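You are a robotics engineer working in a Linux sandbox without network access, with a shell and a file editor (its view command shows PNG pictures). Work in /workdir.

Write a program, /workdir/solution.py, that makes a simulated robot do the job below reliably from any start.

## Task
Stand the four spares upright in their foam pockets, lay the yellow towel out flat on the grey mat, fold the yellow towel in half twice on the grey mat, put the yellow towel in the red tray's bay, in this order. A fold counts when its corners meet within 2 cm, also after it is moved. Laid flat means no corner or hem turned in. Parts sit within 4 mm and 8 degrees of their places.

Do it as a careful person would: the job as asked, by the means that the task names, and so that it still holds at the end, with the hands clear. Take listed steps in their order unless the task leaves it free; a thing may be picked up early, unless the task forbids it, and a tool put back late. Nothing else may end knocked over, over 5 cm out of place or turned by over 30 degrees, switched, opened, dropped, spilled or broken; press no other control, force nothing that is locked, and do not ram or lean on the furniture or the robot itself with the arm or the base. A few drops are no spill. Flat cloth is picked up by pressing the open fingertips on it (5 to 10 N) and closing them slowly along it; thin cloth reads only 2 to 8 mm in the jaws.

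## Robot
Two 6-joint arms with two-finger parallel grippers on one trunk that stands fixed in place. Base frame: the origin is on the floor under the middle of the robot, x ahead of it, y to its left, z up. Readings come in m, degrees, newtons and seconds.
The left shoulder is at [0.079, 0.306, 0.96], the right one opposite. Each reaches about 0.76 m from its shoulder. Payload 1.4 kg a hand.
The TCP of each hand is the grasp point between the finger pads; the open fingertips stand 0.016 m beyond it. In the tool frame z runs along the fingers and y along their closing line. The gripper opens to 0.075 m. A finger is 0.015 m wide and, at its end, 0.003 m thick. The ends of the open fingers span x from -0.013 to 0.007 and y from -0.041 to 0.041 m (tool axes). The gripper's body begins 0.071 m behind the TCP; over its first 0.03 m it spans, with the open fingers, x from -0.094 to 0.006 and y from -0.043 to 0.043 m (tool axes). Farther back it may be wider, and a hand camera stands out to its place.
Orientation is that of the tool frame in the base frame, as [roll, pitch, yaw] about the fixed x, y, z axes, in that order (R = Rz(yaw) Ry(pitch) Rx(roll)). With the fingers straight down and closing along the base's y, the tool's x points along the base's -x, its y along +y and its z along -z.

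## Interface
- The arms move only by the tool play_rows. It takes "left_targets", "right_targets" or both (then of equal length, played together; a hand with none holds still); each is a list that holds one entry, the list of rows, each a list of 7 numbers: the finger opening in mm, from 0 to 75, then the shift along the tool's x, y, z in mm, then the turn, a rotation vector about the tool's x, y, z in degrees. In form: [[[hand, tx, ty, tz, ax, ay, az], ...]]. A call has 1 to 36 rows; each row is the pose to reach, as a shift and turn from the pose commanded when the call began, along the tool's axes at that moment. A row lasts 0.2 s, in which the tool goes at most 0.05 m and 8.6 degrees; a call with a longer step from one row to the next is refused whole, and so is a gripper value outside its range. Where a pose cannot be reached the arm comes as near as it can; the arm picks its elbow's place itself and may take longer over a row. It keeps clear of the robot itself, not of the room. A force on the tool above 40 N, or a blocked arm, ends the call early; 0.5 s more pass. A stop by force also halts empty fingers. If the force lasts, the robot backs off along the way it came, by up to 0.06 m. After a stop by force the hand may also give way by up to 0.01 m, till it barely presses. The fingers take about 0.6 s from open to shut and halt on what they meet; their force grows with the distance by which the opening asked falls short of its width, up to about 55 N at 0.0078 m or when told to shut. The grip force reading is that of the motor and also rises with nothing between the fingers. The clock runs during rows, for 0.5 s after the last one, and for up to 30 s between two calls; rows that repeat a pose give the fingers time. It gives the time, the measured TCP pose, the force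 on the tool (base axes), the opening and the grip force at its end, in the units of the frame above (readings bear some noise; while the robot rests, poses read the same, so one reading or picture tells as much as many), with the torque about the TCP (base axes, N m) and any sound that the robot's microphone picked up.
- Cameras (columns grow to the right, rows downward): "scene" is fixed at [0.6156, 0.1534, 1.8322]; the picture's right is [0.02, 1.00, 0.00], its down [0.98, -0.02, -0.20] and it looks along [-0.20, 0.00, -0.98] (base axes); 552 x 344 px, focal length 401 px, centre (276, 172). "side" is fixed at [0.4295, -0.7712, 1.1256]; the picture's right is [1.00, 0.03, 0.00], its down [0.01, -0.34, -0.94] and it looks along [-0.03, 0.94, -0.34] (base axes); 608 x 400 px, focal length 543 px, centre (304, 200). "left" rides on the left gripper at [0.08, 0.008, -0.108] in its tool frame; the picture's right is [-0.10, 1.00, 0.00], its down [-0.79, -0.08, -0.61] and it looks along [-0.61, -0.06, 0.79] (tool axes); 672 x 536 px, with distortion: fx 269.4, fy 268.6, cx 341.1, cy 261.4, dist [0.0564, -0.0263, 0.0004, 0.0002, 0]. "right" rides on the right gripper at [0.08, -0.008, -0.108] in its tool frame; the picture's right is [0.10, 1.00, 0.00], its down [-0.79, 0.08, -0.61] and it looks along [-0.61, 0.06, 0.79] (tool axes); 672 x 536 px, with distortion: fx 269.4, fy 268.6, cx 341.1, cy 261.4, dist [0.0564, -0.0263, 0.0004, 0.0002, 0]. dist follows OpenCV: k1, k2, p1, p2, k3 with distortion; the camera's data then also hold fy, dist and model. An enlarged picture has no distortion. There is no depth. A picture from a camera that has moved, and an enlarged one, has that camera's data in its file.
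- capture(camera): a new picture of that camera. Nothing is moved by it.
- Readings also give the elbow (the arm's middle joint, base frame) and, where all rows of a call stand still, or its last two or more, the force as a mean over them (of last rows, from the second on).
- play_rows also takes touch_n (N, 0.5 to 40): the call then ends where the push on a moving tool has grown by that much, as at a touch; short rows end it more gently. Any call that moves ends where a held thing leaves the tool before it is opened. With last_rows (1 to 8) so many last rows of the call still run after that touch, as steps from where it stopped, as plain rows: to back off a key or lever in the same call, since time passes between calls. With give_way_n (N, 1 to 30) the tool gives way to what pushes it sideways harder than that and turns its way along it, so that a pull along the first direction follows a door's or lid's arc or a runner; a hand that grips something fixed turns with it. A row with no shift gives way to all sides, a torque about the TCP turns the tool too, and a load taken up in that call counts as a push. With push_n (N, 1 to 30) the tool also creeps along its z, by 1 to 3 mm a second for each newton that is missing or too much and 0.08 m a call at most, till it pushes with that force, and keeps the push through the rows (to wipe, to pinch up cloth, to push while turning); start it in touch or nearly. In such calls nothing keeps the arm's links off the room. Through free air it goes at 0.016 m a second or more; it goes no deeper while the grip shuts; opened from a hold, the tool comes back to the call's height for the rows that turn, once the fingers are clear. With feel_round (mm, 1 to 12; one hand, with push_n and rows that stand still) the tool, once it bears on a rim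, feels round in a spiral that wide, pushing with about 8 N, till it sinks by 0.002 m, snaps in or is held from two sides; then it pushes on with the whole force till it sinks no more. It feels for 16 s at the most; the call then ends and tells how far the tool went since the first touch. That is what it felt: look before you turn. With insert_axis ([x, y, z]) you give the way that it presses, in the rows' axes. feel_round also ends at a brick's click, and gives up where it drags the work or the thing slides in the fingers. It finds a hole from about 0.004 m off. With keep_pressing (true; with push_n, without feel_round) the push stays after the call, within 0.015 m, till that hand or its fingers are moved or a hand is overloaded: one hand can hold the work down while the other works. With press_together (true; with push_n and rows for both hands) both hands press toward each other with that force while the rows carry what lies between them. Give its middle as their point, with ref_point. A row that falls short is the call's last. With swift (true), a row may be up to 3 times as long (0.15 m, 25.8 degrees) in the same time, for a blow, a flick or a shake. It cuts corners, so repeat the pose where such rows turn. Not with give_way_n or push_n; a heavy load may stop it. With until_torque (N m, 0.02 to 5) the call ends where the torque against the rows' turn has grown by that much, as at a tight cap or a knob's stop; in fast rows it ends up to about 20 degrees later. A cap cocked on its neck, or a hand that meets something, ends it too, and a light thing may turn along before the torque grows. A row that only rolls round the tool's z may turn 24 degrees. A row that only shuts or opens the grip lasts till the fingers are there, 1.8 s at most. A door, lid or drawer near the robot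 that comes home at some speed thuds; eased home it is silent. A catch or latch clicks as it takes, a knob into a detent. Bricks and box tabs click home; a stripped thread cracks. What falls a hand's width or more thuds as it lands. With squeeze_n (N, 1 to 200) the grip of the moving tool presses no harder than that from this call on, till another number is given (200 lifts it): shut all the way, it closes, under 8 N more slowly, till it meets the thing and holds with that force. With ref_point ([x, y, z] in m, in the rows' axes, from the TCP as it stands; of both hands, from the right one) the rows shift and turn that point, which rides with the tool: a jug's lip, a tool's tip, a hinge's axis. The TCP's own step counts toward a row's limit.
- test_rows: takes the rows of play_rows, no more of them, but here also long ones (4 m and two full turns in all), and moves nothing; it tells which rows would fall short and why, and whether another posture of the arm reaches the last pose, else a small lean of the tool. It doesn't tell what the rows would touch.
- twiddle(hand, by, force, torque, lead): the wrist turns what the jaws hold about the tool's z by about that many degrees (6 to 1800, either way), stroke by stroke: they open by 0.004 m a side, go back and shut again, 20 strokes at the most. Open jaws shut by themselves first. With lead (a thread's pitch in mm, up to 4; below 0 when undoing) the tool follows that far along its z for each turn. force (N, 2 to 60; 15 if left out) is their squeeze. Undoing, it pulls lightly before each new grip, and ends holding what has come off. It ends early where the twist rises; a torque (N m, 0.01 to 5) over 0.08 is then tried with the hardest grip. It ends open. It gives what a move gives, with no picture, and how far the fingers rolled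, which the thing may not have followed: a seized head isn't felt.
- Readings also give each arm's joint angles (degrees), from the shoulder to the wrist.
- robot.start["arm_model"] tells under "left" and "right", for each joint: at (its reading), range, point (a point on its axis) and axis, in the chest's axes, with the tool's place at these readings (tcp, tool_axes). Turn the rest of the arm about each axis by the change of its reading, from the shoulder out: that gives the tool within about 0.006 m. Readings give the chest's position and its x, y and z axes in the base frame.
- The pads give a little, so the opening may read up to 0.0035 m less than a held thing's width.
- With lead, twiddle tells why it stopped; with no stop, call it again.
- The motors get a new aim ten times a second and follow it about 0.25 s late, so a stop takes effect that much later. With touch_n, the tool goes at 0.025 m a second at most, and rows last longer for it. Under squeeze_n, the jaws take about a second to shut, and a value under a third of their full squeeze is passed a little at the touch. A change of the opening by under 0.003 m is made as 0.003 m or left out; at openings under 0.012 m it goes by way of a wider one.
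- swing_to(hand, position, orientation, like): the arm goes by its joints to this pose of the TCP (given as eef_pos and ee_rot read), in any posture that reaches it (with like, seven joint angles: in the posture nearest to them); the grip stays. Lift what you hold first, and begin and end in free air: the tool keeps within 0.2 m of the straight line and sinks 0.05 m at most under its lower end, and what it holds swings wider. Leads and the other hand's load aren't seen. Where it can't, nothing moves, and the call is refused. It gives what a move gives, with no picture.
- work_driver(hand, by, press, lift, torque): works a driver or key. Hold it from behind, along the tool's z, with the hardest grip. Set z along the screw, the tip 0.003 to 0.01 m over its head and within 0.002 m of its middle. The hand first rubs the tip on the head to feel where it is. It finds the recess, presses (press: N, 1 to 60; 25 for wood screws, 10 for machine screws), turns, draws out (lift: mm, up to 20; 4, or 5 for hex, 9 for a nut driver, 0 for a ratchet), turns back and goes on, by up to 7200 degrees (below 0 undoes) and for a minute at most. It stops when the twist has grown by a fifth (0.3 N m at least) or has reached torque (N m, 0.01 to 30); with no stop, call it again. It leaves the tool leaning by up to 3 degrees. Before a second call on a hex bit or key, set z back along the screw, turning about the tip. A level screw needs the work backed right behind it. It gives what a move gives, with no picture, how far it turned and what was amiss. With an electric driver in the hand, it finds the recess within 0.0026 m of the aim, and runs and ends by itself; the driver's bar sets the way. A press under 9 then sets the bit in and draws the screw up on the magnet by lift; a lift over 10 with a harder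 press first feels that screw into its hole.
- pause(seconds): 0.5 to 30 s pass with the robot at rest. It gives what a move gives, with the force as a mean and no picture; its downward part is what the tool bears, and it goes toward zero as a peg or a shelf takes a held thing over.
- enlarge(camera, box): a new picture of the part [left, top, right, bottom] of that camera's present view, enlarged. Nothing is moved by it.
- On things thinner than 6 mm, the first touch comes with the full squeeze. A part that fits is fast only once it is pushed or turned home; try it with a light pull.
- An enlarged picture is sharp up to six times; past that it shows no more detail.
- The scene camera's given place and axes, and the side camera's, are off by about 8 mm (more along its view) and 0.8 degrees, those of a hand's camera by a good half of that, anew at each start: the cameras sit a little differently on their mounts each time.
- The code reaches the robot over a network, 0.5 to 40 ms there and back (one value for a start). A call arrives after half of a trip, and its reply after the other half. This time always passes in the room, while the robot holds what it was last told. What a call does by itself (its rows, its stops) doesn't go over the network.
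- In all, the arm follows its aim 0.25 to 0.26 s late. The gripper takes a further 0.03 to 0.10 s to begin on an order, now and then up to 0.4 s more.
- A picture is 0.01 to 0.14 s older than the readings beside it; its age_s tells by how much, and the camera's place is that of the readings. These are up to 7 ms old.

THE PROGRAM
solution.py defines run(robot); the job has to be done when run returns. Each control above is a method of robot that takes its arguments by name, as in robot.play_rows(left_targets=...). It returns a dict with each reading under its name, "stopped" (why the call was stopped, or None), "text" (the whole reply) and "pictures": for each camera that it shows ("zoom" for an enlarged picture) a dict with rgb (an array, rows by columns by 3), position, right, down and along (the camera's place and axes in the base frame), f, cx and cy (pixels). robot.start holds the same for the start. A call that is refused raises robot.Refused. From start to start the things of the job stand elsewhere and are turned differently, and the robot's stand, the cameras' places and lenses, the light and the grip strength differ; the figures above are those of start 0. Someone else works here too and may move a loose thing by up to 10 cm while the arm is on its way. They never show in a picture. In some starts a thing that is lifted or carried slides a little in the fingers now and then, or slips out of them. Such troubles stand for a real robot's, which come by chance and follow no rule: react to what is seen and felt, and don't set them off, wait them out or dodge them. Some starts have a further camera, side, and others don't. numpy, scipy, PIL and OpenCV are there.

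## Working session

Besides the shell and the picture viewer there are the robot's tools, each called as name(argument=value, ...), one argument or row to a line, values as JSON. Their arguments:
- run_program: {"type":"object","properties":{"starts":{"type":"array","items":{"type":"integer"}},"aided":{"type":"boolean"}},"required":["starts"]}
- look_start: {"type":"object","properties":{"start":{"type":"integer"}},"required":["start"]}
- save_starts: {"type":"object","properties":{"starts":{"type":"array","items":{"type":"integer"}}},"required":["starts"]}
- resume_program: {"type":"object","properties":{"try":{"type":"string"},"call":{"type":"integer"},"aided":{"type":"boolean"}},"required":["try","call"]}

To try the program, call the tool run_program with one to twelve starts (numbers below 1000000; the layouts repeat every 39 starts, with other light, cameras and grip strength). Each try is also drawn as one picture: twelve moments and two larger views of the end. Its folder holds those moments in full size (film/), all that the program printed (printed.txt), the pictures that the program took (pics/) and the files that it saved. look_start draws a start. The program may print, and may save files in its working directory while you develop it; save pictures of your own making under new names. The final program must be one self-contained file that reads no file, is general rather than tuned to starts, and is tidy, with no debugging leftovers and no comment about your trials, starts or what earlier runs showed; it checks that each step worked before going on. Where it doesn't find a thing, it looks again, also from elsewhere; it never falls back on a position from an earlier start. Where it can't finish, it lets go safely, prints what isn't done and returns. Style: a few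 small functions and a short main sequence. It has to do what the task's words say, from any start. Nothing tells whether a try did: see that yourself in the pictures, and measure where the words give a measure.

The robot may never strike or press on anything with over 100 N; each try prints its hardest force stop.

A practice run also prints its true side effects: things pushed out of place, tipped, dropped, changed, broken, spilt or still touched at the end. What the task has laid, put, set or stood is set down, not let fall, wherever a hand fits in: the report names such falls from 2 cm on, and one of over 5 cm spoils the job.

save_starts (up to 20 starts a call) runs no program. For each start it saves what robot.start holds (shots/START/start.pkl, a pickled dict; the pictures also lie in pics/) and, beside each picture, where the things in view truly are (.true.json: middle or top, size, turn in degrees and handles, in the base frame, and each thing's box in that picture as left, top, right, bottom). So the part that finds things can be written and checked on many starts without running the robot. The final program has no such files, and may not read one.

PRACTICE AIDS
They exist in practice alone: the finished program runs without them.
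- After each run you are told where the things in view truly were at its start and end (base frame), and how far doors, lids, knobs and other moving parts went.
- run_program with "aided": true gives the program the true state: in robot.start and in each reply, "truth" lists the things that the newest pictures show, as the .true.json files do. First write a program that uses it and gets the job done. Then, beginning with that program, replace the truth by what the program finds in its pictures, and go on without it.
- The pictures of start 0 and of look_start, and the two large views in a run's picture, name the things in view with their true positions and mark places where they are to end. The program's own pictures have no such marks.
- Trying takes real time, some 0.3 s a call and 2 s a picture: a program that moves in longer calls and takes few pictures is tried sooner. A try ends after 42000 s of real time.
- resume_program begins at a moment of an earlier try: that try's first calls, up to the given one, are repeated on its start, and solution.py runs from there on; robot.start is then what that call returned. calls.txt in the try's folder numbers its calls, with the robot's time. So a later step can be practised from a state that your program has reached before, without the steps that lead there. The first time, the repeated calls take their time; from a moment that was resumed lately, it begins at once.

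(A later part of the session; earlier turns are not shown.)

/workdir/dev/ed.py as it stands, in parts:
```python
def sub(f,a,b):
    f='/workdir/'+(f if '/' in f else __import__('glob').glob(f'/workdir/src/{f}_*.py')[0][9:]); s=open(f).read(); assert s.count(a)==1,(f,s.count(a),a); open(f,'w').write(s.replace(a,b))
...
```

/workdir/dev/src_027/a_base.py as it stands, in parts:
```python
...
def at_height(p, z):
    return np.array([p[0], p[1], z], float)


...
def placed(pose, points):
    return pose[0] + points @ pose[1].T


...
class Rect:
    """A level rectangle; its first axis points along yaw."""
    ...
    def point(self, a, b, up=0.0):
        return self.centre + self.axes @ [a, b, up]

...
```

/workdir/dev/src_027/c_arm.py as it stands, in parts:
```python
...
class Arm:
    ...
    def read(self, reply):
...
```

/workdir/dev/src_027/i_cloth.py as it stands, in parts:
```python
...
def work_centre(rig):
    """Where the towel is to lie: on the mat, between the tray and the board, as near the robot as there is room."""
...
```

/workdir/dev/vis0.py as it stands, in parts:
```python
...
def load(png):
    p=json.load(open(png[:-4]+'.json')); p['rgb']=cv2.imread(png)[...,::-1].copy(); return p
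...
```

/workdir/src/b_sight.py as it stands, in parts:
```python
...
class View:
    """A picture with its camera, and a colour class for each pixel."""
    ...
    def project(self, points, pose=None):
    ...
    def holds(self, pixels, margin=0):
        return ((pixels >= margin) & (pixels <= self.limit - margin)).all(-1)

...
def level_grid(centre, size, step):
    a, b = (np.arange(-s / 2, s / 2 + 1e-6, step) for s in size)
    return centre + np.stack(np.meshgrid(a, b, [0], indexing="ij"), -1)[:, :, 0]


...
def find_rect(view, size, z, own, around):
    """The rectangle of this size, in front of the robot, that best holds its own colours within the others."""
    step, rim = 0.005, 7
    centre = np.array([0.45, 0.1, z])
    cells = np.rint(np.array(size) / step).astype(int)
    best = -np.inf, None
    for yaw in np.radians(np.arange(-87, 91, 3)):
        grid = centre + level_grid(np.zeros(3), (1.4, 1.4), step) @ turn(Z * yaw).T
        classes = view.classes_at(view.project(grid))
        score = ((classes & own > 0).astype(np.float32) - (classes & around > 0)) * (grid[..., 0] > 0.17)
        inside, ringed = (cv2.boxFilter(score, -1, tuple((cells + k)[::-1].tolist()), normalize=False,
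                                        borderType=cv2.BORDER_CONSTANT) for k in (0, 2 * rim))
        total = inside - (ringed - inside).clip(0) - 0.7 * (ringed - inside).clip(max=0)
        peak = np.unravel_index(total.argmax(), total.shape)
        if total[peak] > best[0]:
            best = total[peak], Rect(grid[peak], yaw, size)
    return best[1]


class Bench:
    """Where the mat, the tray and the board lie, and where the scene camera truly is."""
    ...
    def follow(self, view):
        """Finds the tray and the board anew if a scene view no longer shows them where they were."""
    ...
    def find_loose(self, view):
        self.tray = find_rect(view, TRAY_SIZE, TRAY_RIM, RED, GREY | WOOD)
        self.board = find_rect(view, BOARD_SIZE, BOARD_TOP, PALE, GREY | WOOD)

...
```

save_starts(
  starts=[39,40,42,44,46,49,52,53,58,61,117,118,119,120,121,122,123,124,125,126],
)

```text
shots/39: start.pkl, pics/000_scene.true.json, pics/000_right.true.json, pics/000_left.true.json, pics/000_side.true.json
shots/40: start.pkl, pics/000_scene.true.json, pics/000_right.true.json, pics/000_left.true.json, pics/000_side.true.json
shots/42: start.pkl, pics/000_scene.true.json, pics/000_right.true.json, pics/000_left.true.json, pics/000_side.true.json
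shots/44: start.pkl, pics/000_scene.true.json, pics/000_right.true.json, pics/000_left.true.json, pics/000_side.true.json
shots/46: start.pkl, pics/000_scene.true.json, pics/000_right.true.json, pics/000_left.true.json, pics/000_side.true.json
shots/49: start.pkl, pics/000_scene.true.json, pics/000_right.true.json, pics/000_left.true.json, pics/000_side.true.json
shots/52: start.pkl, pics/000_scene.true.json, pics/000_right.true.json, pics/000_left.true.json, pics/000_side.true.json
shots/53: start.pkl, pics/000_scene.true.json, pics/000_right.true.json, pics/000_left.true.json, pics/000_side.true.json
shots/58: start.pkl, pics/000_scene.true.json, pics/000_right.true.json, pics/000_left.true.json, pics/000_side.true.json
shots/61: start.pkl, pics/000_scene.true.json, pics/000_right.true.json, pics/000_left.true.json, pics/000_side.true.json
shots/117: start.pkl, pics/000_scene.true.json, pics/000_right.true.json, pics/000_left.true.json, pics/000_side.true.json
shots/118: start.pkl, pics/000_scene.true.json, pics/000_right.true.json, pics/000_left.true.json, pics/000_side.true.json
shots/119: start.pkl, pics/000_scene.true.json, pics/000_right.true.json, pics/000_left.true.json, pics/000_side.true.json
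shots/120: start.pkl, pics/000_scene.true.json, pics/000_right.true.json, pics/000_left.true.json, pics/000_side.true.json
shots/121: start.pkl, pics/000_scene.true.json, pics/000_right.true.json, pics/000_left.true.json, pics/000_side.true.json
shots/122: start.pkl, pics/000_scene.true.json, pics/000_right.true.json, pics/000_left.true.json, pics/000_side.true.json
shots/123: start.pkl, pics/000_scene.true.json, pics/000_right.true.json, pics/000_left.true.json, pics/000_side.true.json
shots/124: start.pkl, pics/000_scene.true.json, pics/000_right.true.json, pics/000_left.true.json, pics/000_side.true.json
shots/125: start.pkl, pics/000_scene.true.json, pics/000_right.true.json, pics/000_left.true.json, pics/000_side.true.json
shots/126: start.pkl, pics/000_scene.true.json, pics/000_right.true.json, pics/000_left.true.json, pics/000_side.true.json
```

save_starts(
  starts=[127,128,129,130,131,132,133,134,135,136,137,138,139,140,141,142,156,157,158,159],
)

```text
shots/127: start.pkl, pics/000_scene.true.json, pics/000_right.true.json, pics/000_left.true.json, pics/000_side.true.json
shots/128: start.pkl, pics/000_scene.true.json, pics/000_right.true.json, pics/000_left.true.json, pics/000_side.true.json
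shots/129: start.pkl, pics/000_scene.true.json, pics/000_right.true.json, pics/000_left.true.json, pics/000_side.true.json
shots/130: start.pkl, pics/000_scene.true.json, pics/000_right.true.json, pics/000_left.true.json, pics/000_side.true.json
shots/131: start.pkl, pics/000_scene.true.json, pics/000_right.true.json, pics/000_left.true.json, pics/000_side.true.json
shots/132: start.pkl, pics/000_scene.true.json, pics/000_right.true.json, pics/000_left.true.json, pics/000_side.true.json
shots/133: start.pkl, pics/000_scene.true.json, pics/000_right.true.json, pics/000_left.true.json, pics/000_side.true.json
shots/134: start.pkl, pics/000_scene.true.json, pics/000_right.true.json, pics/000_left.true.json, pics/000_side.true.json
shots/135: start.pkl, pics/000_scene.true.json, pics/000_right.true.json, pics/000_left.true.json, pics/000_side.true.json
shots/136: start.pkl, pics/000_scene.true.json, pics/000_right.true.json, pics/000_left.true.json, pics/000_side.true.json
shots/137: start.pkl, pics/000_scene.true.json, pics/000_right.true.json, pics/000_left.true.json, pics/000_side.true.json
shots/138: start.pkl, pics/000_scene.true.json, pics/000_right.true.json, pics/000_left.true.json, pics/000_side.true.json
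shots/139: start.pkl, pics/000_scene.true.json, pics/000_right.true.json, pics/000_left.true.json, pics/000_side.true.json
shots/140: start.pkl, pics/000_scene.true.json, pics/000_right.true.json, pics/000_left.true.json, pics/000_side.true.json
shots/141: start.pkl, pics/000_scene.true.json, pics/000_right.true.json, pics/000_left.true.json, pics/000_side.true.json
shots/142: start.pkl, pics/000_scene.true.json, pics/000_right.true.json, pics/000_left.true.json, pics/000_side.true.json
shots/156: start.pkl, pics/000_scene.true.json, pics/000_right.true.json, pics/000_left.true.json, pics/000_side.true.json
shots/157: start.pkl, pics/000_scene.true.json, pics/000_right.true.json, pics/000_left.true.json, pics/000_side.true.json
shots/158: start.pkl, pics/000_scene.true.json, pics/000_right.true.json, pics/000_left.true.json, pics/000_side.true.json
shots/159: start.pkl, pics/000_scene.true.json, pics/000_right.true.json, pics/000_left.true.json, pics/000_side.true.json
```

```bash
cd /workdir && cat dev/ed.py && cat > dev/t55.py <<'E'
# bench fit and coverage over saved starts
import sys,pickle,glob,json,os,cv2,numpy as np,time
for _f in sorted(glob.glob(os.environ.get('SRC','/workdir/src')+'/[a-z]_*.py')): exec(compile(open(_f).read(),_f,'exec'))
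for s in sorted(map(int,os.listdir('shots'))):
    if len(sys.argv)>1 and str(s) not in sys.argv[1:]: continue
    pic=pickle.load(open(f'shots/{s}/start.pkl','rb'))['pictures']['scene']
    T=json.load(open(f'shots/{s}/pics/000_scene.true.json')); T=T if isinstance(T,list) else T.get('things') or list(T.values())[0]; T={t['name']:t for t in T}
    t0=time.time(); B=Bench(pic); v=View(pic,B.eye); M=np.array(T['grey mat']['top']); tb=lambda P: B.mat.centre+(np.array(P)-M)@B.mat.axes.T
    e=[((r.centre-tb(T[n].get('centre') or T[n]['top']))[:2]*1000).round() if n in T else np.zeros(2) for r,n in ((B.tray,'red call-out tray'),(B.board,'narrow spares board'))]
    rig=type('R',(),dict(bench=B))
    cov=[v.holds(v.project(placed(r.pose,level_grid(0*Z,r.size,0.01)))).mean().round(2) for r in (B.foam,B.bay,Rect(B.bay.centre,B.bay.yaw,(0.21,0.16)),B.board,B.mat,Rect(work_centre(rig),0,(0.3,0.4)))]
    if max(map(norm,e))>6 or min(cov[:4]+cov[5:])<1 or len(sys.argv)>1: print(s,'tray',e[0],round(np.degrees(B.tray.yaw)),'board',e[1],round(np.degrees(B.board.yaw)),'foam,bay,bundle,board,mat,work',*cov,'eye',B.eye[0].round(2),'f',round(pic['f']),round(time.time()-t0,1))
E
python3 dev/t55.py
```

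```text
def sub(f,a,b):
    f='/workdir/'+(f if '/' in f else __import__('glob').glob(f'/workdir/src/{f}_*.py')[0][9:]); s=open(f).read(); assert s.count(a)==1,(f,s.count(a),a); open(f,'w').write(s.replace(a,b))
def cut(f,a,z,b):
    """Replaces from a up to (not including) z."""
    f='/workdir/'+(f if '/' in f else __import__('glob').glob(f'/workdir/src/{f}_*.py')[0][9:]); s=open(f).read(); assert s.count(a)==1,(f,s.count(a),a); i=s.index(a); j=s.index(z,i+1) if z else len(s); open(f,'w').write(s[:i]+b+s[j:])
8 tray [-1.  1.] 0 board [-2.  6.] -2 foam,bay,bundle,board,mat,work 1.0 1.0 1.0 1.0 1.0 1.0 eye [0.33 0.02 1.84] f 294 1.9
15 tray [-1. -0.] 0 board [2. 0.] 0 foam,bay,bundle,board,mat,work 1.0 0.99 1.0 1.0 0.99 1.0 eye [0.53 0.1  1.84] f 354 1.8
21 tray [ 0. -1.] 0 board [-1. -1.] 4 foam,bay,bundle,board,mat,work 1.0 0.95 1.0 1.0 1.0 1.0 eye [ 0.68 -0.23  2.08] f 473 1.9
52 tray [1. 1.] 0 board [-1.  1.] 3 foam,bay,bundle,board,mat,work 1.0 0.95 0.99 1.0 0.99 1.0 eye [ 0.7  -0.14  1.77] f 358 1.7
53 tray [66.  2.] 0 board [-0. -0.] 2 foam,bay,bundle,board,mat,work 1.0 1.0 1.0 1.0 1.0 1.0 eye [0.47 0.16 1.84] f 437 1.8
120 tray [0. 0.] -1 board [-1.  1.] 1 foam,bay,bundle,board,mat,work 1.0 0.97 1.0 1.0 1.0 1.0 eye [ 0.52 -0.21  1.79] f 364 1.9
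126 tray [-3. -7.] -1 board [-3. -2.] 0 foam,bay,bundle,board,mat,work 1.0 1.0 1.0 1.0 1.0 1.0 eye [ 0.19 -0.04  1.84] f 362 1.8
```

```bash
cd /workdir && ls runs/027_start52/pics | head -5; cat runs/027_start52/pics/$(ls runs/027_start52/pics | grep scene.json | head -1) | head -30; python3 - <<'E'
exec(open('dev/ed.py').read())
sub('b','''        self.tray = find_rect(view, TRAY_SIZE, TRAY_RIM, RED, GREY | WOOD)
''','''        bay = find_rect(view, np.add(BAY_SIZE, 0.006), TRAY_RIM - 0.012, RED, DULL | WOOD)
        self.tray = Rect(at_height(bay.point(-BAY_SHIFT, 0), TRAY_RIM), bay.yaw, TRAY_SIZE)
''')
sub('b','''for yaw in np.radians(np.arange(-87, 91, 3)):''','''for yaw in np.radians(np.arange(-60, 61, 3)):''')
E
python3 dev/t55.py
```

```text
000_left.json
000_left.png
000_right.json
000_right.png
000_scene.json
{"position": [0.6997, -0.1467, 1.7735], "right": [0.6168, 0.7871, 0.0], "down": [0.7295, -0.5716, -0.3755], "along": [-0.2956, 0.2316, -0.9268], "f": 357.9, "cx": 276.0, "cy": 172.0, "age_s": 0.049}8 tray [-1.  1.] 0 board [-2.  6.] -2 foam,bay,bundle,board,mat,work 1.0 1.0 1.0 1.0 1.0 1.0 eye [0.33 0.02 1.84] f 294 1.2
15 tray [-1. -0.] 0 board [2. 0.] 0 foam,bay,bundle,board,mat,work 1.0 0.99 1.0 1.0 0.99 1.0 eye [0.53 0.1  1.84] f 354 1.2
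21 tray [ 0. -1.] 0 board [-1. -1.] 4 foam,bay,bundle,board,mat,work 1.0 0.95 1.0 1.0 1.0 1.0 eye [ 0.68 -0.23  2.08] f 473 1.2
52 tray [1. 1.] 0 board [-1.  1.] 3 foam,bay,bundle,board,mat,work 1.0 0.95 0.99 1.0 0.99 1.0 eye [ 0.7  -0.14  1.77] f 358 1.4
120 tray [0. 0.] 0 board [-1.  1.] 1 foam,bay,bundle,board,mat,work 1.0 0.97 1.0 1.0 1.0 1.0 eye [ 0.52 -0.21  1.79] f 364 1.2
122 tray [-1.  3.] -1 board [0. 8.] 0 foam,bay,bundle,board,mat,work 1.0 1.0 1.0 1.0 1.0 1.0 eye [0.46 0.44 2.18] f 388 1.2
126 tray [-3. -7.] -1 board [-3. -2.] 0 foam,bay,bundle,board,mat,work 1.0 1.0 1.0 1.0 1.0 1.0 eye [ 0.2  -0.04  1.84] f 362 1.3
```

```bash
cd /workdir && cat > dev/t56.py <<'E'
# bench fit on the parked captures of runs, and follow() on their wide views
import sys,pickle,glob,json,os,cv2,numpy as np,time
for _f in sorted(glob.glob(os.environ.get('SRC','/workdir/src')+'/[a-z]_*.py')): exec(compile(open(_f).read(),_f,'exec'))
def note(*a): print('   ',*a)
n=0
for d in sorted(glob.glob('runs/02[4-9]_*')+glob.glob('runs/01[578]_*')):
    fs=[f for f in sorted(glob.glob(d+'/pics/*_scene.json')) if '000_' not in f]; ks=sorted(glob.glob(d+'/v0*.pkl'))[:8]
    if not fs or not ks: continue
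    pic=json.load(open(fs[0])); im=cv2.imread(fs[0][:-4]+'png')
    if im is None: continue
    pic['rgb']=im[...,::-1].copy(); T=pickle.load(open(ks[-1],'rb'))['truth']
    B=Bench(pic); M=np.array(T['grey mat']['top']); tb=lambda P: B.mat.centre+(np.array(P)-M)@B.mat.axes.T; n+=1
    e=[((r.centre-tb(T[n].get('centre') or T[n]['top']))[:2]*1000).round() if n in T else np.zeros(2) for r,n in ((B.tray,'red call-out tray'),(B.board,'narrow spares board'))]
    if max(map(norm,e))>4 or '52' in d: print(d,'tray',e[0],round(np.degrees(B.tray.yaw)),'board',e[1],round(np.degrees(B.board.yaw)))
print(n)
E
python3 dev/t56.py
```

```text
runs/015_start19 tray [-3. -6.] 0 board [-2. -1.] 3
runs/017_start19 tray [-3. -6.] 0 board [-2. -1.] 3
runs/018_start19 tray [-3. -6.] 0 board [-2. -1.] 3
runs/027_start52 tray [0. 1.] 0 board [-1. -0.] 3
runs/027_start58 tray [-3. -5.] 0 board [-2. -1.] 3
72
```

```bash
cd /workdir && grep -vE "^   (look|view|grip|find)" runs/027_start61/log.txt | cut -c1-230 | awk '/SHORT/{c++} c<3' | tail -50
```

```text
plan flux jar right pocket price 0.04 tries 1 pick tilt 0 place tilt 0 open 0.020 [ 0.3451 -0.1795  0.7577]
   t=118.8 right p=[0.3512 0.0257 0.7557] e=[0.5 0.1 0.6] r=[ 0.   0.  -0.2] tilt=0 F=[0.2 0.  1.3] w=0.0621 g=0.0 dq=[-0.1  0.  -0.2  0.2 -0.   0.1]
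   t=121.9 right p=[0.3498 0.0244 0.7738] e=[-0.3 -0.  -0.9] r=[-0.1  0.3 -0.3] tilt=0 F=[-0.7 -0.2 -2.2] w=0.0405 g=30.9 dq=[-0.   0.3 -0.3  0.2 -0.1  0.2]
   hold 1.57 [-0.1 -0.9  0.3] [0.4 0.1 0.5] 0.0405
SPARE hold flux jar t=121.9 at [0.352 0.024 0.773] tilt 0.1 seat [  7.4 203.9  15.1] False | true tilt 0 foot 0.755 err [0.2 2.7 0.7]
plan flux jar right pocket price 0.00 tries 1 pick tilt 0 place tilt 0 open 0.021 [ 0.3451 -0.1795  0.7577]
   t=125.4 right p=[ 0.343  -0.1789  0.7817] e=[ 2.   1.3 -1.1] r=[ 0.4 -0.5 -0.1] tilt=9 F=[-3.3 -2.  -1. ] w=0.0405 g=31.3 dq=[-0.  -0.1  0.1 -0.7 -0.2 -0. ]
   hold 1.79 [-0.4  0.9  0.3] [-0.2  0.1 -0.1] 0.0405
SPARE hold flux jar t=125.4 at [ 0.348 -0.176  0.78 ] tilt 8.2 seat [ 3.2  3.5 22.8] False | true tilt 9 foot 0.761 err [-0.   1.4 -1.6]
   line 0.78 foam [0.4 0.3 0.4]
   t=130.2 right p=[ 0.3417 -0.1795  0.7566] e=[-0.3  0.9  2. ] r=[ 0.1  0.1 -0.1] tilt=0 F=[0.4 1.7 6.4] w=0.0405 g=30.7 dq=[ 0.1 -0.2 -0.2  0.5 -0.1  0.2]
   hold 1.53 [-1.  -0.3 -0.1] [-0.2 -0.8  0.1] 0.0405
SPARE hold flux jar t=130.2 at [ 0.346 -0.179  0.757] tilt 1.0 seat [ 0.8  0.1 -0.9] False | true tilt 0 foot 0.741 err [ 0.6  2.  -1.3]
   line 0.68 foam [-0.1  0.8  0.2]
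TRIAL jar ok true 0.741 0 sq 30 dirtool 171 dirout 8 n 3 dz 2.6 off [ 0.8 -0.7 -1.1] tilt 0.8 yaw -75.5 slip 0.9
   t=133.2 right p=[ 0.3421 -0.1809  0.8082] e=[0.6 0.4 1.6] r=[ 0.2 -0.3  0.1] tilt=1 F=[ 0.1  0.3 -2.2] w=0.0495 g=0.0 dq=[-0.  -0.4  0.1 -0.  -0.1 -0.1]
plan solder reel left stand price 0.43 tries 1 pick tilt 23 place tilt 56 open 0.020 [0.3382 0.0683 0.752 ]
   t=136.1 right p=[ 0.2726 -0.3583  0.9829] e=[ 0.1 -1.7  2.9] r=[-0.7 -0.6 -0.1] tilt=1 F=[-0.1  1.  -0.8] w=0.0495 g=0.0 dq=[ 0.  -0.6 -0.2  0.1  0.6  0.1]
   t=138.9 left p=[0.2985 0.507  0.8   ] e=[-3.6 -0.9  1.3] r=[ 0.4  0.3 -0.6] tilt=22 F=[-0.2  0.6  1.1] w=0.0547 g=0.1 dq=[-0.  -0.8  0.8 -0.1  0.7 -0.5]
SPARE approach solder reel t=138.9 at [0.304 0.508 0.752] tilt 89.7 seat [-40.9 633.9  -6. ] False | true tilt 90 foot 0.728 err [ 0.6  0.2 -1. ]
plan solder reel left stand price 0.75 tries 1 pick tilt 33 place tilt 56 open 0.020 [0.3382 0.0683 0.752 ]
STOP 141.0 stopped in row 5 (left hand): the arm was blocked; the commanded pose is now the measured one []
   t=143.3 left p=[0.3045 0.5086 0.8106] e=[-0.3  0.1  1.6] r=[ 0.1  0.3 -0.1] tilt=33 F=[ 0.3 -1.2 -1.7] w=0.0649 g=0.1 dq=[ 0.1 -0.2 -0.2  0.3  0.3  0.1]
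TROUBLE 143.3 a move was stopped
   t=146.0 left p=[0.1113 0.5145 0.9844] e=[-1.1  0.9  4.4] r=[ 1.1 -0.3  0.6] tilt=1 F=[1.3 3.1 1.4] w=0.0649 g=0.0 dq=[-0.4 -0.9 -0.3  0.1 -0.1  0.2]
survey foam [-0.7 -1.1  0. ] 0.69
SPARE survey crimp box t=146.0 at [ 0.346 -0.239  0.757] tilt 0.0 seat [0.7 1.1 0. ] True | true tilt 0 foot 0.741 err [ 0.2 -1.5  0. ]
SPARE survey flux jar t=146.0 at [ 0.345 -0.181  0.758] tilt 0.0 seat [0.7 1.1 0. ] True | true tilt 0 foot 0.741 err [ 0.1  0.5 -0.3]
SPARE survey solder reel t=146.0 at [0.304 0.506 0.754] tilt 83.1 seat [-40.2 633.8  -3.6] False | true tilt 90 foot 0.728 err [ 0.8 -2.4  1.4]
SPARE survey capacitor t=146.0 at [0.358 0.39  0.766] tilt 0.3 seat [ 11.9 684.4   0. ] False | true tilt 0 foot 0.744 err [-1.4  0.7 -3. ]
plan solder reel left stand price 0.49 tries 1 pick tilt 27 place tilt 56 open 0.020 [0.3382 0.0683 0.752 ]
   t=152.3 left p=[0.2977 0.5053 0.7993] e=[-6.2 -1.   0.4] r=[ 0.5  0.6 -0.7] tilt=26 F=[-0.8 -0.3  1.6] w=0.0559 g=0.0 dq=[-0.2 -0.9  1.3 -0.3  1.1 -0.5]
SPARE approach solder reel t=152.3 at [0.304 0.509 0.753] tilt 90.1 seat [-40.2 636.6  -5.2] False | true tilt 90 foot 0.728 err [ 0.7  0.4 -0.2]
plan solder reel left stand price 0.71 tries 1 pick tilt 34 place tilt 56 open 0.020 [0.3382 0.0683 0.752 ]
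   t=154.5 left p=[0.3008 0.5093 0.7498] e=[-3.1  0.8  2.5] r=[ 0.4  0.8 -0.4] tilt=33 F=[-2.3 -4.8  2.7] w=0.0559 g=0.0 dq=[-0.  -0.5  0.1  0.4  1.   0. ]
   t=157.6 left p=[0.2992 0.5092 0.7685] e=[-2.4  0.2 -3.7] r=[ 0.5  0.2 -0. ] tilt=33 F=[ 2.4  2.4 -2.8] w=0.0352 g=25.9 dq=[-0.1 -0.2  1.  -1.2  0.5  0.1]
   hold 1.55 [-1.3 -0.6  4.4] [-0.6 -0.2  0.8] 0.0352
SPARE hold solder reel t=157.6 at [0.298 0.507 0.766] tilt 89.7 seat [-45.7 635.    8.3] False | true tilt 90 foot 0.746 err [ 2.3 -0.1 -4.7]
plan solder reel left stand price 0.00 tries 1 pick tilt 33 place tilt 56 open 0.021 [0.3382 0.0683 0.752 ]
   t=165.6 left p=[0.3312 0.0715 0.8337] e=[-6.2  1.6 -6.2] r=[ 1.5  1.2 -0.1] tilt=54 F=[ 2.8 -0.6 -2. ] w=0.035 g=31.7 dq=[0.9 0.  0.  1.8 0.9 0.1]
   hold 1.54 [ 0.7 -0.2 -2.7] [ 0.3 -0.6 -0.4] 0.035
SPARE hold solder reel t=165.6 at [0.329 0.07  0.834] tilt 1.4 seat [-15.6 197.8  75.6] False | true tilt 2 foot 0.817 err [ 2.9 -3.6 -0.4]
   t=168.7 left p=[0.3436 0.0652 0.7509] e=[ 4.2 -3.   0.1] r=[-0.1 -0.6 -0.3] tilt=56 F=[-1.6  1.1  4.9] w=0.035 g=31.2 dq=[ 0.   0.6 -0.9 -0.3 -0.  -0.4]
   t=171.2 left p=[0.346  0.0629 0.8004] e=[ 3.2 -3.1  1.6] r=[-0.3 -0.8 -0.2] tilt=57 F=[-0.2 -0.2 -2.2] w=0.049 g=0.1 dq=[ 0.1  0.6 -0.4 -1.   0.  -0.2]
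SPARE released solder reel t=171.2 at [0.344 0.067 0.751] tilt 1.6 seat [ -0.1 194.6  -7.5] False | true tilt 0 foot 0.735 err [ 3.4 -4.9 -1.5]
plan solder reel right pocket price 0.10 tries 1 pick tilt 2 place tilt 0 open 0.020 [ 0.3441 -0.128   0.758 ]
SHORT 176.0 None ["row 14 (row 14: the arm would meet the robot's body; short by 0.011 m and 3.0 degrees)"]
TROUBLE 176.0 an arm cannot go there
SHORT 177.5 None ["row 1 (row 1: the arm would meet the robot's body; short by 0.024 m and 7.0 degrees)"]
TROUBLE 177.5 an arm cannot go there
```

```bash
cd /workdir && grep -vE "^   (look|view|grip|find)" runs/027_start48/log.txt | cut -c1-230 | grep -B22 -A22 SHORT | head -70; grep -h SHORT runs/01[5-9]*/log.txt runs/02[0-6]*/log.txt | cut -c1-150 | sed 's/SHORT [0-9.]* //' | sed 's/[0-9.]\+/N/g' | sort | uniq -c
```

```text
SPARE released capacitor t=218.0 at [0.265 0.007 0.759] tilt 0.3 seat [ 32.2 266.3  -6.6] False | true tilt 0 foot 0.735 err [ 0.7  0.3 -0.6]
plan capacitor right pocket price 0.00 tries 1 pick tilt 0 place tilt 0 open 0.020 [ 0.2324 -0.2594  0.766 ]
   t=224.8 left p=[0.1124 0.5125 0.9773] e=[-0.  -0.9 -2.7] r=[-0.5  0.1 -0.5] tilt=1 F=[-0.3 -2.4 -2.3] w=0.0428 g=0.1 dq=[ 0.1  0.3  0.4 -0.2  0.  -0.3]
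   t=228.6 right p=[0.2586 0.0108 0.8033] e=[-4.9  5.6 -0.2] r=[0.3 0.3 0.1] tilt=0 F=[0.  0.3 1.5] w=0.05 g=0.0 dq=[ 0.9  0.3 -0.5  0.2 -0.4  0.8]
SPARE approach capacitor t=228.6 at [0.264 0.008 0.758] tilt 0.5 seat [ 32.1 267.3  -8.2] False | true tilt 0 foot 0.735 err [ 0.6  1.2 -2.2]
plan capacitor right pocket price 0.04 tries 1 pick tilt 0 place tilt 0 open 0.020 [ 0.2324 -0.2594  0.766 ]
   t=230.9 right p=[0.2615 0.0041 0.751 ] e=[-2.  -2.1 -0.8] r=[-0.2  0.1 -0.4] tilt=0 F=[0.4 0.  0.2] w=0.05 g=0.1 dq=[ 0.  -0.2  0.6 -0.2 -0.   0.4]
   t=233.8 right p=[0.262  0.0045 0.7711] e=[1.6 1.7 0. ] r=[ 0.1 -0.  -0.4] tilt=1 F=[ 0.1  0.1 -2.5] w=0.029 g=30.0 dq=[-0.1  0.4 -0.7  0.2  0.   0.3]
   hold 0.85 [0. 0. 0.] [0. 0. 0.] 0.029
SPARE hold capacitor t=233.8 at [0.266 0.008 0.779] tilt 0.9 seat [ 33.2 267.6  12.6] False | true tilt 0 foot 0.756 err [-1.3  1.5 -2.4]
plan capacitor right pocket price 0.00 tries 1 pick tilt 0 place tilt 1 open 0.021 [ 0.2324 -0.2594  0.766 ]
   t=239.4 right p=[ 0.2289 -0.2614  0.782 ] e=[3.  1.9 0.3] r=[ 0.3 -0.3 -0.1] tilt=10 F=[-2.  -2.1 -0.2] w=0.029 g=30.3 dq=[ 0.1  0.1 -0.5 -0.  -0.2  0.1]
   hold 1.41 [-3.2  0.2  4.8] [ 0.6  2.4 -0.3] 0.029
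SPARE hold capacitor t=239.4 at [ 0.238 -0.253  0.785] tilt 11.0 seat [ 5.9  6.6 19.2] False | true tilt 9 foot 0.765 err [ 2.7  1.7 -6.9]
   line 0.75 foam [ 0.1 -0.1 -0.1]
   t=244.7 right p=[ 0.2281 -0.2628  0.7687] e=[ 3.7  1.6 11. ] r=[-0.2  0.   0.1] tilt=2 F=[-0.9  4.2 25.4] w=0.029 g=30.2 dq=[ 0.5 -2.1 -1.7  3.9  0.2  0.4]
   hold 1.35 [-3.7  0.2  5.2] [ 0.2  1.6 -0. ] 0.029
SPARE hold capacitor t=244.7 at [ 0.239 -0.256  0.768] tilt 1.8 seat [7.  3.5 2.1] False | true tilt 2 foot 0.754 err [  6.4   4.5 -11.9]
   line 0.68 foam [-0.1  0.1  0.1]
TRIAL capacitor ok true 0.754 2 sq 30 dirtool -179 dirout 17 n 3 dz 11.2 off [7.2 3.4 2.1] tilt 1.9 yaw 75.6 slip 1.6
   t=246.6 right p=[ 0.2328 -0.2628  0.7991] e=[4.6 0.3 2.1] r=[ 0.2 -0.7  0.2] tilt=3 F=[-0.9  1.3 -2.6] w=0.029 g=30.6 dq=[-0.2 -0.3 -0.5  0.  -0.1 -0.4]
plan capacitor right pocket price 0.00 tries 1 pick tilt 2 place tilt 4 open 0.021 [ 0.2324 -0.2594  0.766 ]
SHORT 248.3 None ["row 6 (row 6: the arm would meet the robot's body; short by 0.003 m and 8.0 degrees)"]
   t=249.9 right p=[ 0.2303 -0.2606  0.778 ] e=[ 1.1 -2.4 -2.2] r=[-0.6 -0.4 -1.3] tilt=6 F=[-2.3  1.  -0.3] w=0.029 g=30.5 dq=[-0.5  0.1  0.4 -1.   0.5  0.9]
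   t=252.4 right p=[ 0.2314 -0.2602  0.8289] e=[ 1.6 -0.1  0.1] r=[-0.3 -1.  -1.5] tilt=5 F=[-0.6  0.1 -2.5] w=0.039 g=0.1 dq=[-0.2 -0.9  0.6 -0.7  0.2  1.4]
TROUBLE 252.4 an arm cannot go there
   t=254.6 right p=[ 0.2686 -0.3573  0.9792] e=[-4.  -0.5 -0.8] r=[-0.2 -0.5 -1.5] tilt=1 F=[-2.3  1.9 -2. ] w=0.039 g=0.0 dq=[-0.6 -1.3  1.4 -0.6  0.   0.9]
survey foam [ 0.4  1.  -0. ] 0.87
SPARE survey crimp box t=254.6 at [ 0.232 -0.206  0.757] tilt 0.0 seat [-0.4 -1.   0. ] True | true tilt 0 foot 0.741 err [-0.1 -0.7  0. ]
SPARE survey flux jar t=254.6 at [ 0.232 -0.148  0.758] tilt 0.0 seat [-0.4 -1.   0. ] True | true tilt 0 foot 0.741 err [-2.1 -0.7 -0.3]
SPARE survey solder reel t=254.6 at [ 0.232 -0.094  0.758] tilt 0.0 seat [-0.4 -1.   0. ] True | true tilt 0 foot 0.741 err [-0.1 -1.7  0. ]
SPARE survey capacitor t=254.6 at [ 0.231 -0.259  0.764] tilt 0.6 seat [-1.2 -0.2 -2. ] False | true tilt 0 foot 0.741 err [ 0.1 -1.  -2. ]
plan capacitor right pocket price 0.61 tries 1 pick tilt 1 place tilt 0 open 0.014 [ 0.2325 -0.259   0.766 ]
   t=258.6 right p=[ 0.2246 -0.2596  0.7999] e=[-5.   0.7 -8.1] r=[-0.2  0.9 -1.3] tilt=1 F=[ 0.  -0.7  1.2] w=0.044 g=0.1 dq=[ 0.3  1.6  1.1 -1.8  0.1  1.5]
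SPARE approach capacitor t=258.6 at [ 0.232 -0.259  0.765] tilt 0.4 seat [-0.1  0.3 -1. ] False | true tilt 0 foot 0.741 err [ 1.3 -0.4 -1. ]
plan capacitor right pocket price 0.64 tries 1 pick tilt 0 place tilt 0 open 0.014 [ 0.2325 -0.259   0.766 ]
   t=260.9 right p=[ 0.2261 -0.2613  0.7574] e=[-4.6 -1.7 -1.5] r=[-0.7  0.3 -1.7] tilt=1 F=[-0.7 -1.1  6.4] w=0.044 g=0.0 dq=[ 0.   0.1  0.7 -0.3  0.7  1.7]
   t=263.8 right p=[ 0.2323 -0.2599  0.779 ] e=[ 6.1  1.1 -0.3] r=[-0.1 -1.6 -1.1] tilt=2 F=[-0.4  1.  -3.1] w=0.0288 g=30.7 dq=[ 0.1 -0.2  0.  -1.3  0.4  1.2]
   hold 1.3 [-2.   0.1  5.2] [ 0.9  2.1 -0.9] 0.0288
SPARE hold capacitor t=263.8 at [ 0.239 -0.256  0.781] tilt 1.4 seat [ 6.5  2.6 15.4] False | true tilt 2 foot 0.762 err [ 3.8  2.  -6.6]
plan capacitor right pocket price 0.00 tries 1 pick tilt 2 place tilt 2 open 0.015 [ 0.2325 -0.259   0.766 ]
   t=266.8 right p=[ 0.2306 -0.2642  0.784 ] e=[ 4.3  0.5 -3.9] r=[ 0.1 -1.3 -1.7] tilt=7 F=[-2.  -1.4  0.7] w=0.0288 g=30.6 dq=[-0.4  0.4  0.3 -1.9  0.1  1.4]
   hold 1.39 [ 0.1 -0.4 -2.5] [-0.3 -0.6 -0.1] 0.0288
SPARE hold capacitor t=266.8 at [ 0.24  -0.257  0.788] tilt 7.6 seat [ 7.4  1.7 22.5] False | true tilt 7 foot 0.765 err [ 2.1  1.2 -3.6]
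   line 0.79 foam [-0.  -0.2  0.7]
      1 None ['row N (row N: the arm would meet the other arm; short by N m and N degrees)']
      1 SHORT left ["row N (row N: the arm can't take that pose from this posture; short by N m and N degrees)"]
      3 SHORT left ['row N (row N: joint N at its end (N is at the shoulder); short by N m and N degrees)']
      2 SHORT left ['row N (row N: the arm would meet the other arm; short by N m and N degrees)']
      1 SHORT right ["row N (row N: the arm would meet the robot's body; short by N m and N degrees)"]
      1 SHORT right ['row N (row N: joint N at its end (N is at the shoulder); short by N m and N degrees)']
      2 SHORT right ['row N (row N: the arm is stretched; short by N m and N degrees)']
      4 SHORT right ['row N (row N: the arm would meet the other arm; short by N m and N degrees)']
```

```bash
cd /workdir && grep -E "^(plan|SPARE (surv|appr|rele)|TROUBLE|STOP|TRIAL)" runs/027_start46/log.txt | cut -c1-190 | sed -n 1,100p
```

```text
SPARE survey crimp box t=18.8 at [0.566 0.503 0.759] tilt 179.0 seat [183.3 674.8   2.4] False | true tilt 0 foot 0.744 err [-0.8 -0.  -0.6]
SPARE survey flux jar t=18.8 at [0.467 0.398 0.76 ] tilt 0.1 seat [ 83.5 512.5   2.5] False | true tilt 0 foot 0.744 err [-1.  -0.6 -0.8]
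SPARE survey solder reel t=18.8 at [0.655 0.466 0.761] tilt 1.0 seat [271.8 526.7   2.6] False | true tilt 0 foot 0.744 err [-0.6  0.  -0.4]
SPARE survey capacitor t=18.8 at [0.502 0.561 0.752] tilt 88.7 seat [119.8 787.  -13.7] False | true tilt 90 foot 0.732 err [ 0.1 -0.1  2.3]
plan crimp box left lay price 1.40 tries 5 pick tilt 56 place tilt 34 open 0.020 [0.3643 0.2657 0.749 ]
SPARE approach crimp box t=29.3 at [0.568 0.502 0.761] tilt 179.8 seat [184.6 674.4   3.7] False | true tilt 0 foot 0.744 err [ 0.5 -0.4  0.7]
plan crimp box left lay price 1.41 tries 5 pick tilt 56 place tilt 34 open 0.020 [0.3643 0.2657 0.749 ]
plan crimp box left lay price 0.00 tries 5 pick tilt 56 place tilt 35 open 0.021 [0.3643 0.2657 0.7494]
SPARE released crimp box t=47.1 at [0.366 0.267 0.749] tilt 90.0 seat [-17.1 439.1  -8.1] False | true tilt 90 foot 0.735 err [ 0.4 -2.2 -0.1]
plan crimp box left stand price 1.10 tries 1 pick tilt 34 place tilt 56 open 0.014 [0.3793 0.0407 0.751 ]
SPARE approach crimp box t=56.8 at [0.364 0.271 0.745] tilt 90.0 seat [-18.7 442.8 -11.6] False | true tilt 90 foot 0.735 err [-1.2  1.5 -3.6]
plan crimp box left lay price 1.72 tries 5 pick tilt 0 place tilt 0 open 0.014 [0.3793 0.0407 0.749 ]
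SPARE approach crimp box t=67.7 at [0.365 0.27  0.746] tilt 89.6 seat [-18.2 442.7 -11.3] False | true tilt 90 foot 0.735 err [-0.8  1.3 -3.3]
plan crimp box left lay price 0.33 tries 52 pick tilt 0 place tilt 0 open 0.014 [0.3793 0.0407 0.749 ]
plan crimp box left lay price 0.00 tries 39 pick tilt 1 place tilt 0 open 0.015 [0.3793 0.0407 0.7492]
SPARE released crimp box t=80.9 at [0.38  0.041 0.748] tilt 89.7 seat [ -2.9 213.2  -8.9] False | true tilt 90 foot 0.735 err [ 0.   0.9 -0.9]
plan crimp box left lay price 0.06 tries 1 pick tilt 0 place tilt 0 open 0.020 [0.3793 0.0407 0.749 ]
SPARE approach crimp box t=89.7 at [0.38  0.04  0.748] tilt 89.4 seat [ -3.1 212.1  -9. ] False | true tilt 90 foot 0.735 err [-0.1 -0.2 -1. ]
plan crimp box left lay price 0.08 tries 41 pick tilt 1 place tilt 0 open 0.020 [0.3793 0.0407 0.749 ]
plan crimp box left lay price 0.00 tries 30 pick tilt 0 place tilt 0 open 0.021 [0.3793 0.0407 0.7491]
SPARE released crimp box t=106.8 at [0.38  0.043 0.747] tilt 89.7 seat [ -3.2 214.9 -10.3] False | true tilt 90 foot 0.735 err [-0.3  0.5 -2.3]
plan crimp box left lay price 0.06 tries 1 pick tilt 0 place tilt 0 open 0.020 [0.3793 0.0407 0.749 ]
SPARE approach crimp box t=115.6 at [0.38  0.042 0.748] tilt 89.6 seat [ -3.4 214.3  -8.8] False | true tilt 90 foot 0.735 err [-0.4 -0.1 -0.8]
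plan crimp box left lay price 0.07 tries 41 pick tilt 0 place tilt 0 open 0.020 [0.3793 0.0407 0.749 ]
plan crimp box left lay price 0.00 tries 28 pick tilt 0 place tilt 0 open 0.021 [0.3793 0.0407 0.749 ]
SPARE released crimp box t=132.2 at [0.38  0.039 0.747] tilt 89.6 seat [ -3.1 211.   -9.7] False | true tilt 90 foot 0.735 err [-0.1 -0.3 -1.7]
plan crimp box left lay price 0.06 tries 1 pick tilt 0 place tilt 0 open 0.020 [0.3793 0.0407 0.749 ]
SPARE approach crimp box t=140.8 at [0.379 0.039 0.748] tilt 89.7 seat [ -3.8 210.9  -8.5] False | true tilt 90 foot 0.735 err [-0.8 -0.4 -0.5]
plan crimp box left lay price 0.06 tries 41 pick tilt 0 place tilt 0 open 0.020 [0.3793 0.0407 0.749 ]
plan crimp box left lay price 0.00 tries 28 pick tilt 0 place tilt 1 open 0.021 [0.3793 0.0407 0.7491]
SPARE released crimp box t=157.8 at [0.38  0.041 0.748] tilt 89.6 seat [ -3.2 212.8  -9.1] False | true tilt 90 foot 0.735 err [-0.2  0.5 -1.1]
plan crimp box left lay price 0.06 tries 1 pick tilt 0 place tilt 0 open 0.020 [0.3793 0.0407 0.749 ]
SPARE approach crimp box t=166.4 at [0.379 0.04  0.749] tilt 89.6 seat [ -3.9 212.7  -8.4] False | true tilt 90 foot 0.735 err [-0.9  0.4 -0.4]
plan crimp box left lay price 0.07 tries 41 pick tilt 0 place tilt 0 open 0.020 [0.3793 0.0407 0.749 ]
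plan crimp box left lay price 0.00 tries 28 pick tilt 0 place tilt 0 open 0.021 [0.3793 0.0407 0.749 ]
SPARE released crimp box t=183.8 at [0.377 0.041 0.748] tilt 89.6 seat [ -6.1 213.1  -9.3] False | true tilt 90 foot 0.735 err [-0.1 -0.2 -1.3]
TROUBLE 183.8 the crimp box did not get to its pocket
SPARE survey crimp box t=189.7 at [0.376 0.041 0.749] tilt 89.4 seat [ -6.6 213.3  -7.9] False | true tilt 90 foot 0.735 err [-0.7  0.   0.1]
SPARE survey flux jar t=189.7 at [0.467 0.398 0.76 ] tilt 0.5 seat [ 83.6 512.3   2.7] False | true tilt 0 foot 0.744 err [-1.  -0.7 -0.6]
SPARE survey solder reel t=189.7 at [0.655 0.467 0.761] tilt 1.2 seat [271.7 526.8   2.7] False | true tilt 0 foot 0.744 err [-0.7  0.2 -0.3]
SPARE survey capacitor t=189.7 at [0.503 0.561 0.75 ] tilt 89.5 seat [119.9 787.1 -16.5] False | true tilt 90 foot 0.732 err [ 0.2  0.2 -0.4]
plan crimp box left lay price 0.32 tries 1 pick tilt 1 place tilt 0 open 0.020 [0.3793 0.0406 0.749 ]
SPARE approach crimp box t=196.7 at [0.376 0.042 0.746] tilt 89.6 seat [ -7.2 214.  -10.5] False | true tilt 90 foot 0.735 err [-1.2  0.8 -2.5]
plan crimp box left lay price 1.47 tries 10 pick tilt 0 place tilt 0 open 0.020 [0.3793 0.0406 0.749 ]
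SPARE approach crimp box t=205.4 at [0.376 0.041 0.749] tilt 89.6 seat [ -6.7 213.4  -8.1] False | true tilt 90 foot 0.735 err [-0.7  0.2 -0.1]
plan crimp box left lay price 0.07 tries 41 pick tilt 0 place tilt 0 open 0.020 [0.3793 0.0406 0.749 ]
plan crimp box left lay price 0.00 tries 29 pick tilt 0 place tilt 0 open 0.021 [0.3793 0.0406 0.749 ]
SPARE released crimp box t=221.9 at [0.38  0.039 0.747] tilt 89.6 seat [ -3.2 211.4  -9.6] False | true tilt 90 foot 0.735 err [-0.2  0.2 -1.6]
plan crimp box left lay price 0.06 tries 1 pick tilt 0 place tilt 0 open 0.020 [0.3793 0.0406 0.749 ]
SPARE approach crimp box t=230.8 at [0.379 0.039 0.748] tilt 89.6 seat [ -3.4 211.1  -8.6] False | true tilt 90 foot 0.735 err [-0.5 -0.1 -0.6]
plan crimp box left lay price 0.07 tries 41 pick tilt 0 place tilt 0 open 0.020 [0.3793 0.0406 0.749 ]
plan crimp box left lay price 0.00 tries 29 pick tilt 0 place tilt 1 open 0.021 [0.3793 0.0406 0.7491]
SPARE released crimp box t=247.7 at [0.381 0.039 0.748] tilt 89.6 seat [ -2.4 211.1  -9.3] False | true tilt 90 foot 0.735 err [ 0.6 -0.2 -1.3]
plan crimp box left lay price 0.06 tries 1 pick tilt 0 place tilt 0 open 0.020 [0.3793 0.0406 0.749 ]
SPARE approach crimp box t=256.5 at [0.38  0.039 0.749] tilt 89.7 seat [ -2.9 211.1  -8.2] False | true tilt 90 foot 0.735 err [ 0.1 -0.1 -0.2]
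plan crimp box left lay price 0.07 tries 41 pick tilt 0 place tilt 0 open 0.020 [0.3793 0.0406 0.749 ]
plan crimp box left lay price 0.00 tries 28 pick tilt 0 place tilt 0 open 0.021 [0.3793 0.0406 0.7491]
SPARE released crimp box t=273.4 at [0.379 0.039 0.747] tilt 89.7 seat [ -4.2 211.2 -10.1] False | true tilt 90 foot 0.735 err [-0.2 -0.  -2.1]
plan crimp box left lay price 0.06 tries 1 pick tilt 0 place tilt 0 open 0.020 [0.3793 0.0406 0.749 ]
SPARE approach crimp box t=282.1 at [0.379 0.039 0.748] tilt 89.7 seat [ -4.1 210.9  -8.6] False | true tilt 90 foot 0.735 err [-0.1 -0.3 -0.6]
plan crimp box left lay price 0.07 tries 41 pick tilt 0 place tilt 0 open 0.020 [0.3793 0.0406 0.749 ]
plan crimp box left lay price 0.00 tries 28 pick tilt 0 place tilt 1 open 0.021 [0.3793 0.0406 0.7491]
SPARE released crimp box t=299.7 at [0.378 0.041 0.748] tilt 89.6 seat [ -4.6 213.4  -8.7] False | true tilt 90 foot 0.735 err [ 0.4  0.2 -0.7]
plan crimp box left lay price 0.06 tries 1 pick tilt 0 place tilt 0 open 0.020 [0.3793 0.0406 0.749 ]
SPARE approach crimp box t=308.5 at [0.378 0.041 0.749] tilt 89.7 seat [ -4.9 213.6  -8. ] False | true tilt 90 foot 0.735 err [0.  0.3 0. ]
plan crimp box left lay price 0.06 tries 41 pick tilt 0 place tilt 0 open 0.020 [0.3793 0.0406 0.749 ]
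plan crimp box left lay price 0.00 tries 29 pick tilt 0 place tilt 1 open 0.021 [0.3793 0.0406 0.749 ]
SPARE released crimp box t=324.8 at [0.38  0.039 0.748] tilt 89.7 seat [ -2.9 211.3  -9.1] False | true tilt 90 foot 0.735 err [ 0.   0.1 -1.1]
plan crimp box left lay price 0.06 tries 1 pick tilt 0 place tilt 0 open 0.020 [0.3793 0.0406 0.749 ]
SPARE approach crimp box t=333.6 at [0.38  0.039 0.749] tilt 89.7 seat [ -3.1 211.3  -7.9] False | true tilt 90 foot 0.735 err [-0.1  0.1  0.1]
plan crimp box left lay price 0.07 tries 41 pick tilt 0 place tilt 0 open 0.020 [0.3793 0.0406 0.749 ]
plan crimp box left lay price 0.00 tries 29 pick tilt 0 place tilt 1 open 0.021 [0.3793 0.0406 0.7491]
SPARE released crimp box t=350.4 at [0.379 0.044 0.747] tilt 89.5 seat [ -4.1 216.1  -9.5] False | true tilt 90 foot 0.735 err [-0.1  0.8 -1.5]
TROUBLE 350.4 the crimp box did not get to its pocket
SPARE survey crimp box t=356.1 at [0.378 0.044 0.749] tilt 89.4 seat [ -4.6 216.2  -7.9] False | true tilt 90 foot 0.735 err [-0.7  0.9  0.1]
SPARE survey flux jar t=356.1 at [0.467 0.398 0.76 ] tilt 0.2 seat [ 83.7 512.5   2.3] False | true tilt 0 foot 0.744 err [-0.9 -0.5 -1. ]
SPARE survey solder reel t=356.1 at [0.655 0.466 0.761] tilt 1.0 seat [271.8 526.7   2.5] False | true tilt 0 foot 0.744 err [-0.6  0.  -0.5]
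SPARE survey capacitor t=356.1 at [0.503 0.561 0.749] tilt 89.4 seat [119.9 787.2 -16.6] False | true tilt 90 foot 0.732 err [ 0.2  0.2 -0.5]
plan flux jar left stand price 0.39 tries 68 pick tilt 23 place tilt 23 open 0.020 [ 0.4843 -0.1094  0.7557]
SPARE approach flux jar t=364.2 at [0.473 0.4   0.759] tilt 0.8 seat [ 89.7 514.1   1.1] False | true tilt 0 foot 0.744 err [ 5.1  1.  -2.2]
plan flux jar left stand price 0.43 tries 1 pick tilt 23 place tilt 23 open 0.020 [ 0.4843 -0.1094  0.7557]
plan flux jar left stand price 0.00 tries 1 pick tilt 24 place tilt 24 open 0.021 [ 0.4843 -0.1094  0.7557]
SPARE released flux jar t=383.9 at [ 0.488 -0.115  0.757] tilt 0.8 seat [104.8  -0.5  -1. ] False | true tilt 0 foot 0.739 err [1.4 0.5 0.7]
plan flux jar right pocket price 0.08 tries 1 pick tilt 1 place tilt 0 open 0.020 [ 0.3832 -0.1143  0.7577]
SPARE approach flux jar t=394.4 at [ 0.488 -0.115  0.754] tilt 0.6 seat [104.6  -1.   -3.7] False | true tilt 0 foot 0.739 err [ 1.3 -0.1 -2.1]
plan flux jar right pocket price 0.12 tries 1 pick tilt 1 place tilt 0 open 0.020 [ 0.3832 -0.1143  0.7577]
plan flux jar right pocket price 0.00 tries 1 pick tilt 1 place tilt 1 open 0.021 [ 0.3832 -0.1143  0.7577]
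TRIAL jar ok true 0.746 1 sq 30 dirtool -174 dirout -0 n 3 dz 8.3 off [1.9 0.7 4.3] tilt 0.1 yaw -28.4 slip 0.3
plan solder reel left stand price 0.69 tries 1 pick tilt 35 place tilt 34 open 0.020 [ 0.4843 -0.1094  0.756 ]
SPARE approach solder reel t=420.3 at [0.66  0.47  0.758] tilt 0.7 seat [276.4 530.2   0.3] False | true tilt 0 foot 0.744 err [ 4.   3.6 -2.7]
plan solder reel left stand price 0.83 tries 1 pick tilt 34 place tilt 34 open 0.020 [ 0.4843 -0.1094  0.756 ]
plan solder reel left stand price 0.00 tries 1 pick tilt 33 place tilt 47 open 0.021 [ 0.4843 -0.1094  0.756 ]
STOP 429.6 stopped in row 5 (left hand): the held thing left the tool; the commanded pose is now the measured one []
TROUBLE 433.4 a move was stopped
SPARE survey crimp box t=439.7 at [0.378 0.044 0.749] tilt 89.5 seat [ -5.3 217.8  -8.3] False | true tilt 90 foot 0.735 err [-0.6  0.6 -0.3]
SPARE survey flux jar t=439.7 at [ 0.384 -0.116  0.758] tilt 0.0 seat [-0.1  0.3  0. ] True | true tilt 0 foot 0.741 err [ 0.1  0.1 -0.3]
SPARE survey solder reel t=439.7 at [0.651 0.464 0.765] tilt 7.6 seat [267.1 525.9   6.7] False | true tilt 0 foot 0.744 err [0.1 0.4 3.7]
SPARE survey capacitor t=439.7 at [0.503 0.561 0.749] tilt 89.4 seat [119.  789.1 -16.6] False | true tilt 90 foot 0.732 err [ 0.2  0.2 -0.5]
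plan solder reel left stand price 0.80 tries 1 pick tilt 40 place tilt 34 open 0.020 [ 0.4843 -0.1094  0.756 ]
SPARE approach solder reel t=446.9 at [0.657 0.467 0.758] tilt 0.7 seat [273.2 529.3  -0.3] False | true tilt 0 foot 0.744 err [ 6.2  3.8 -3.3]
```

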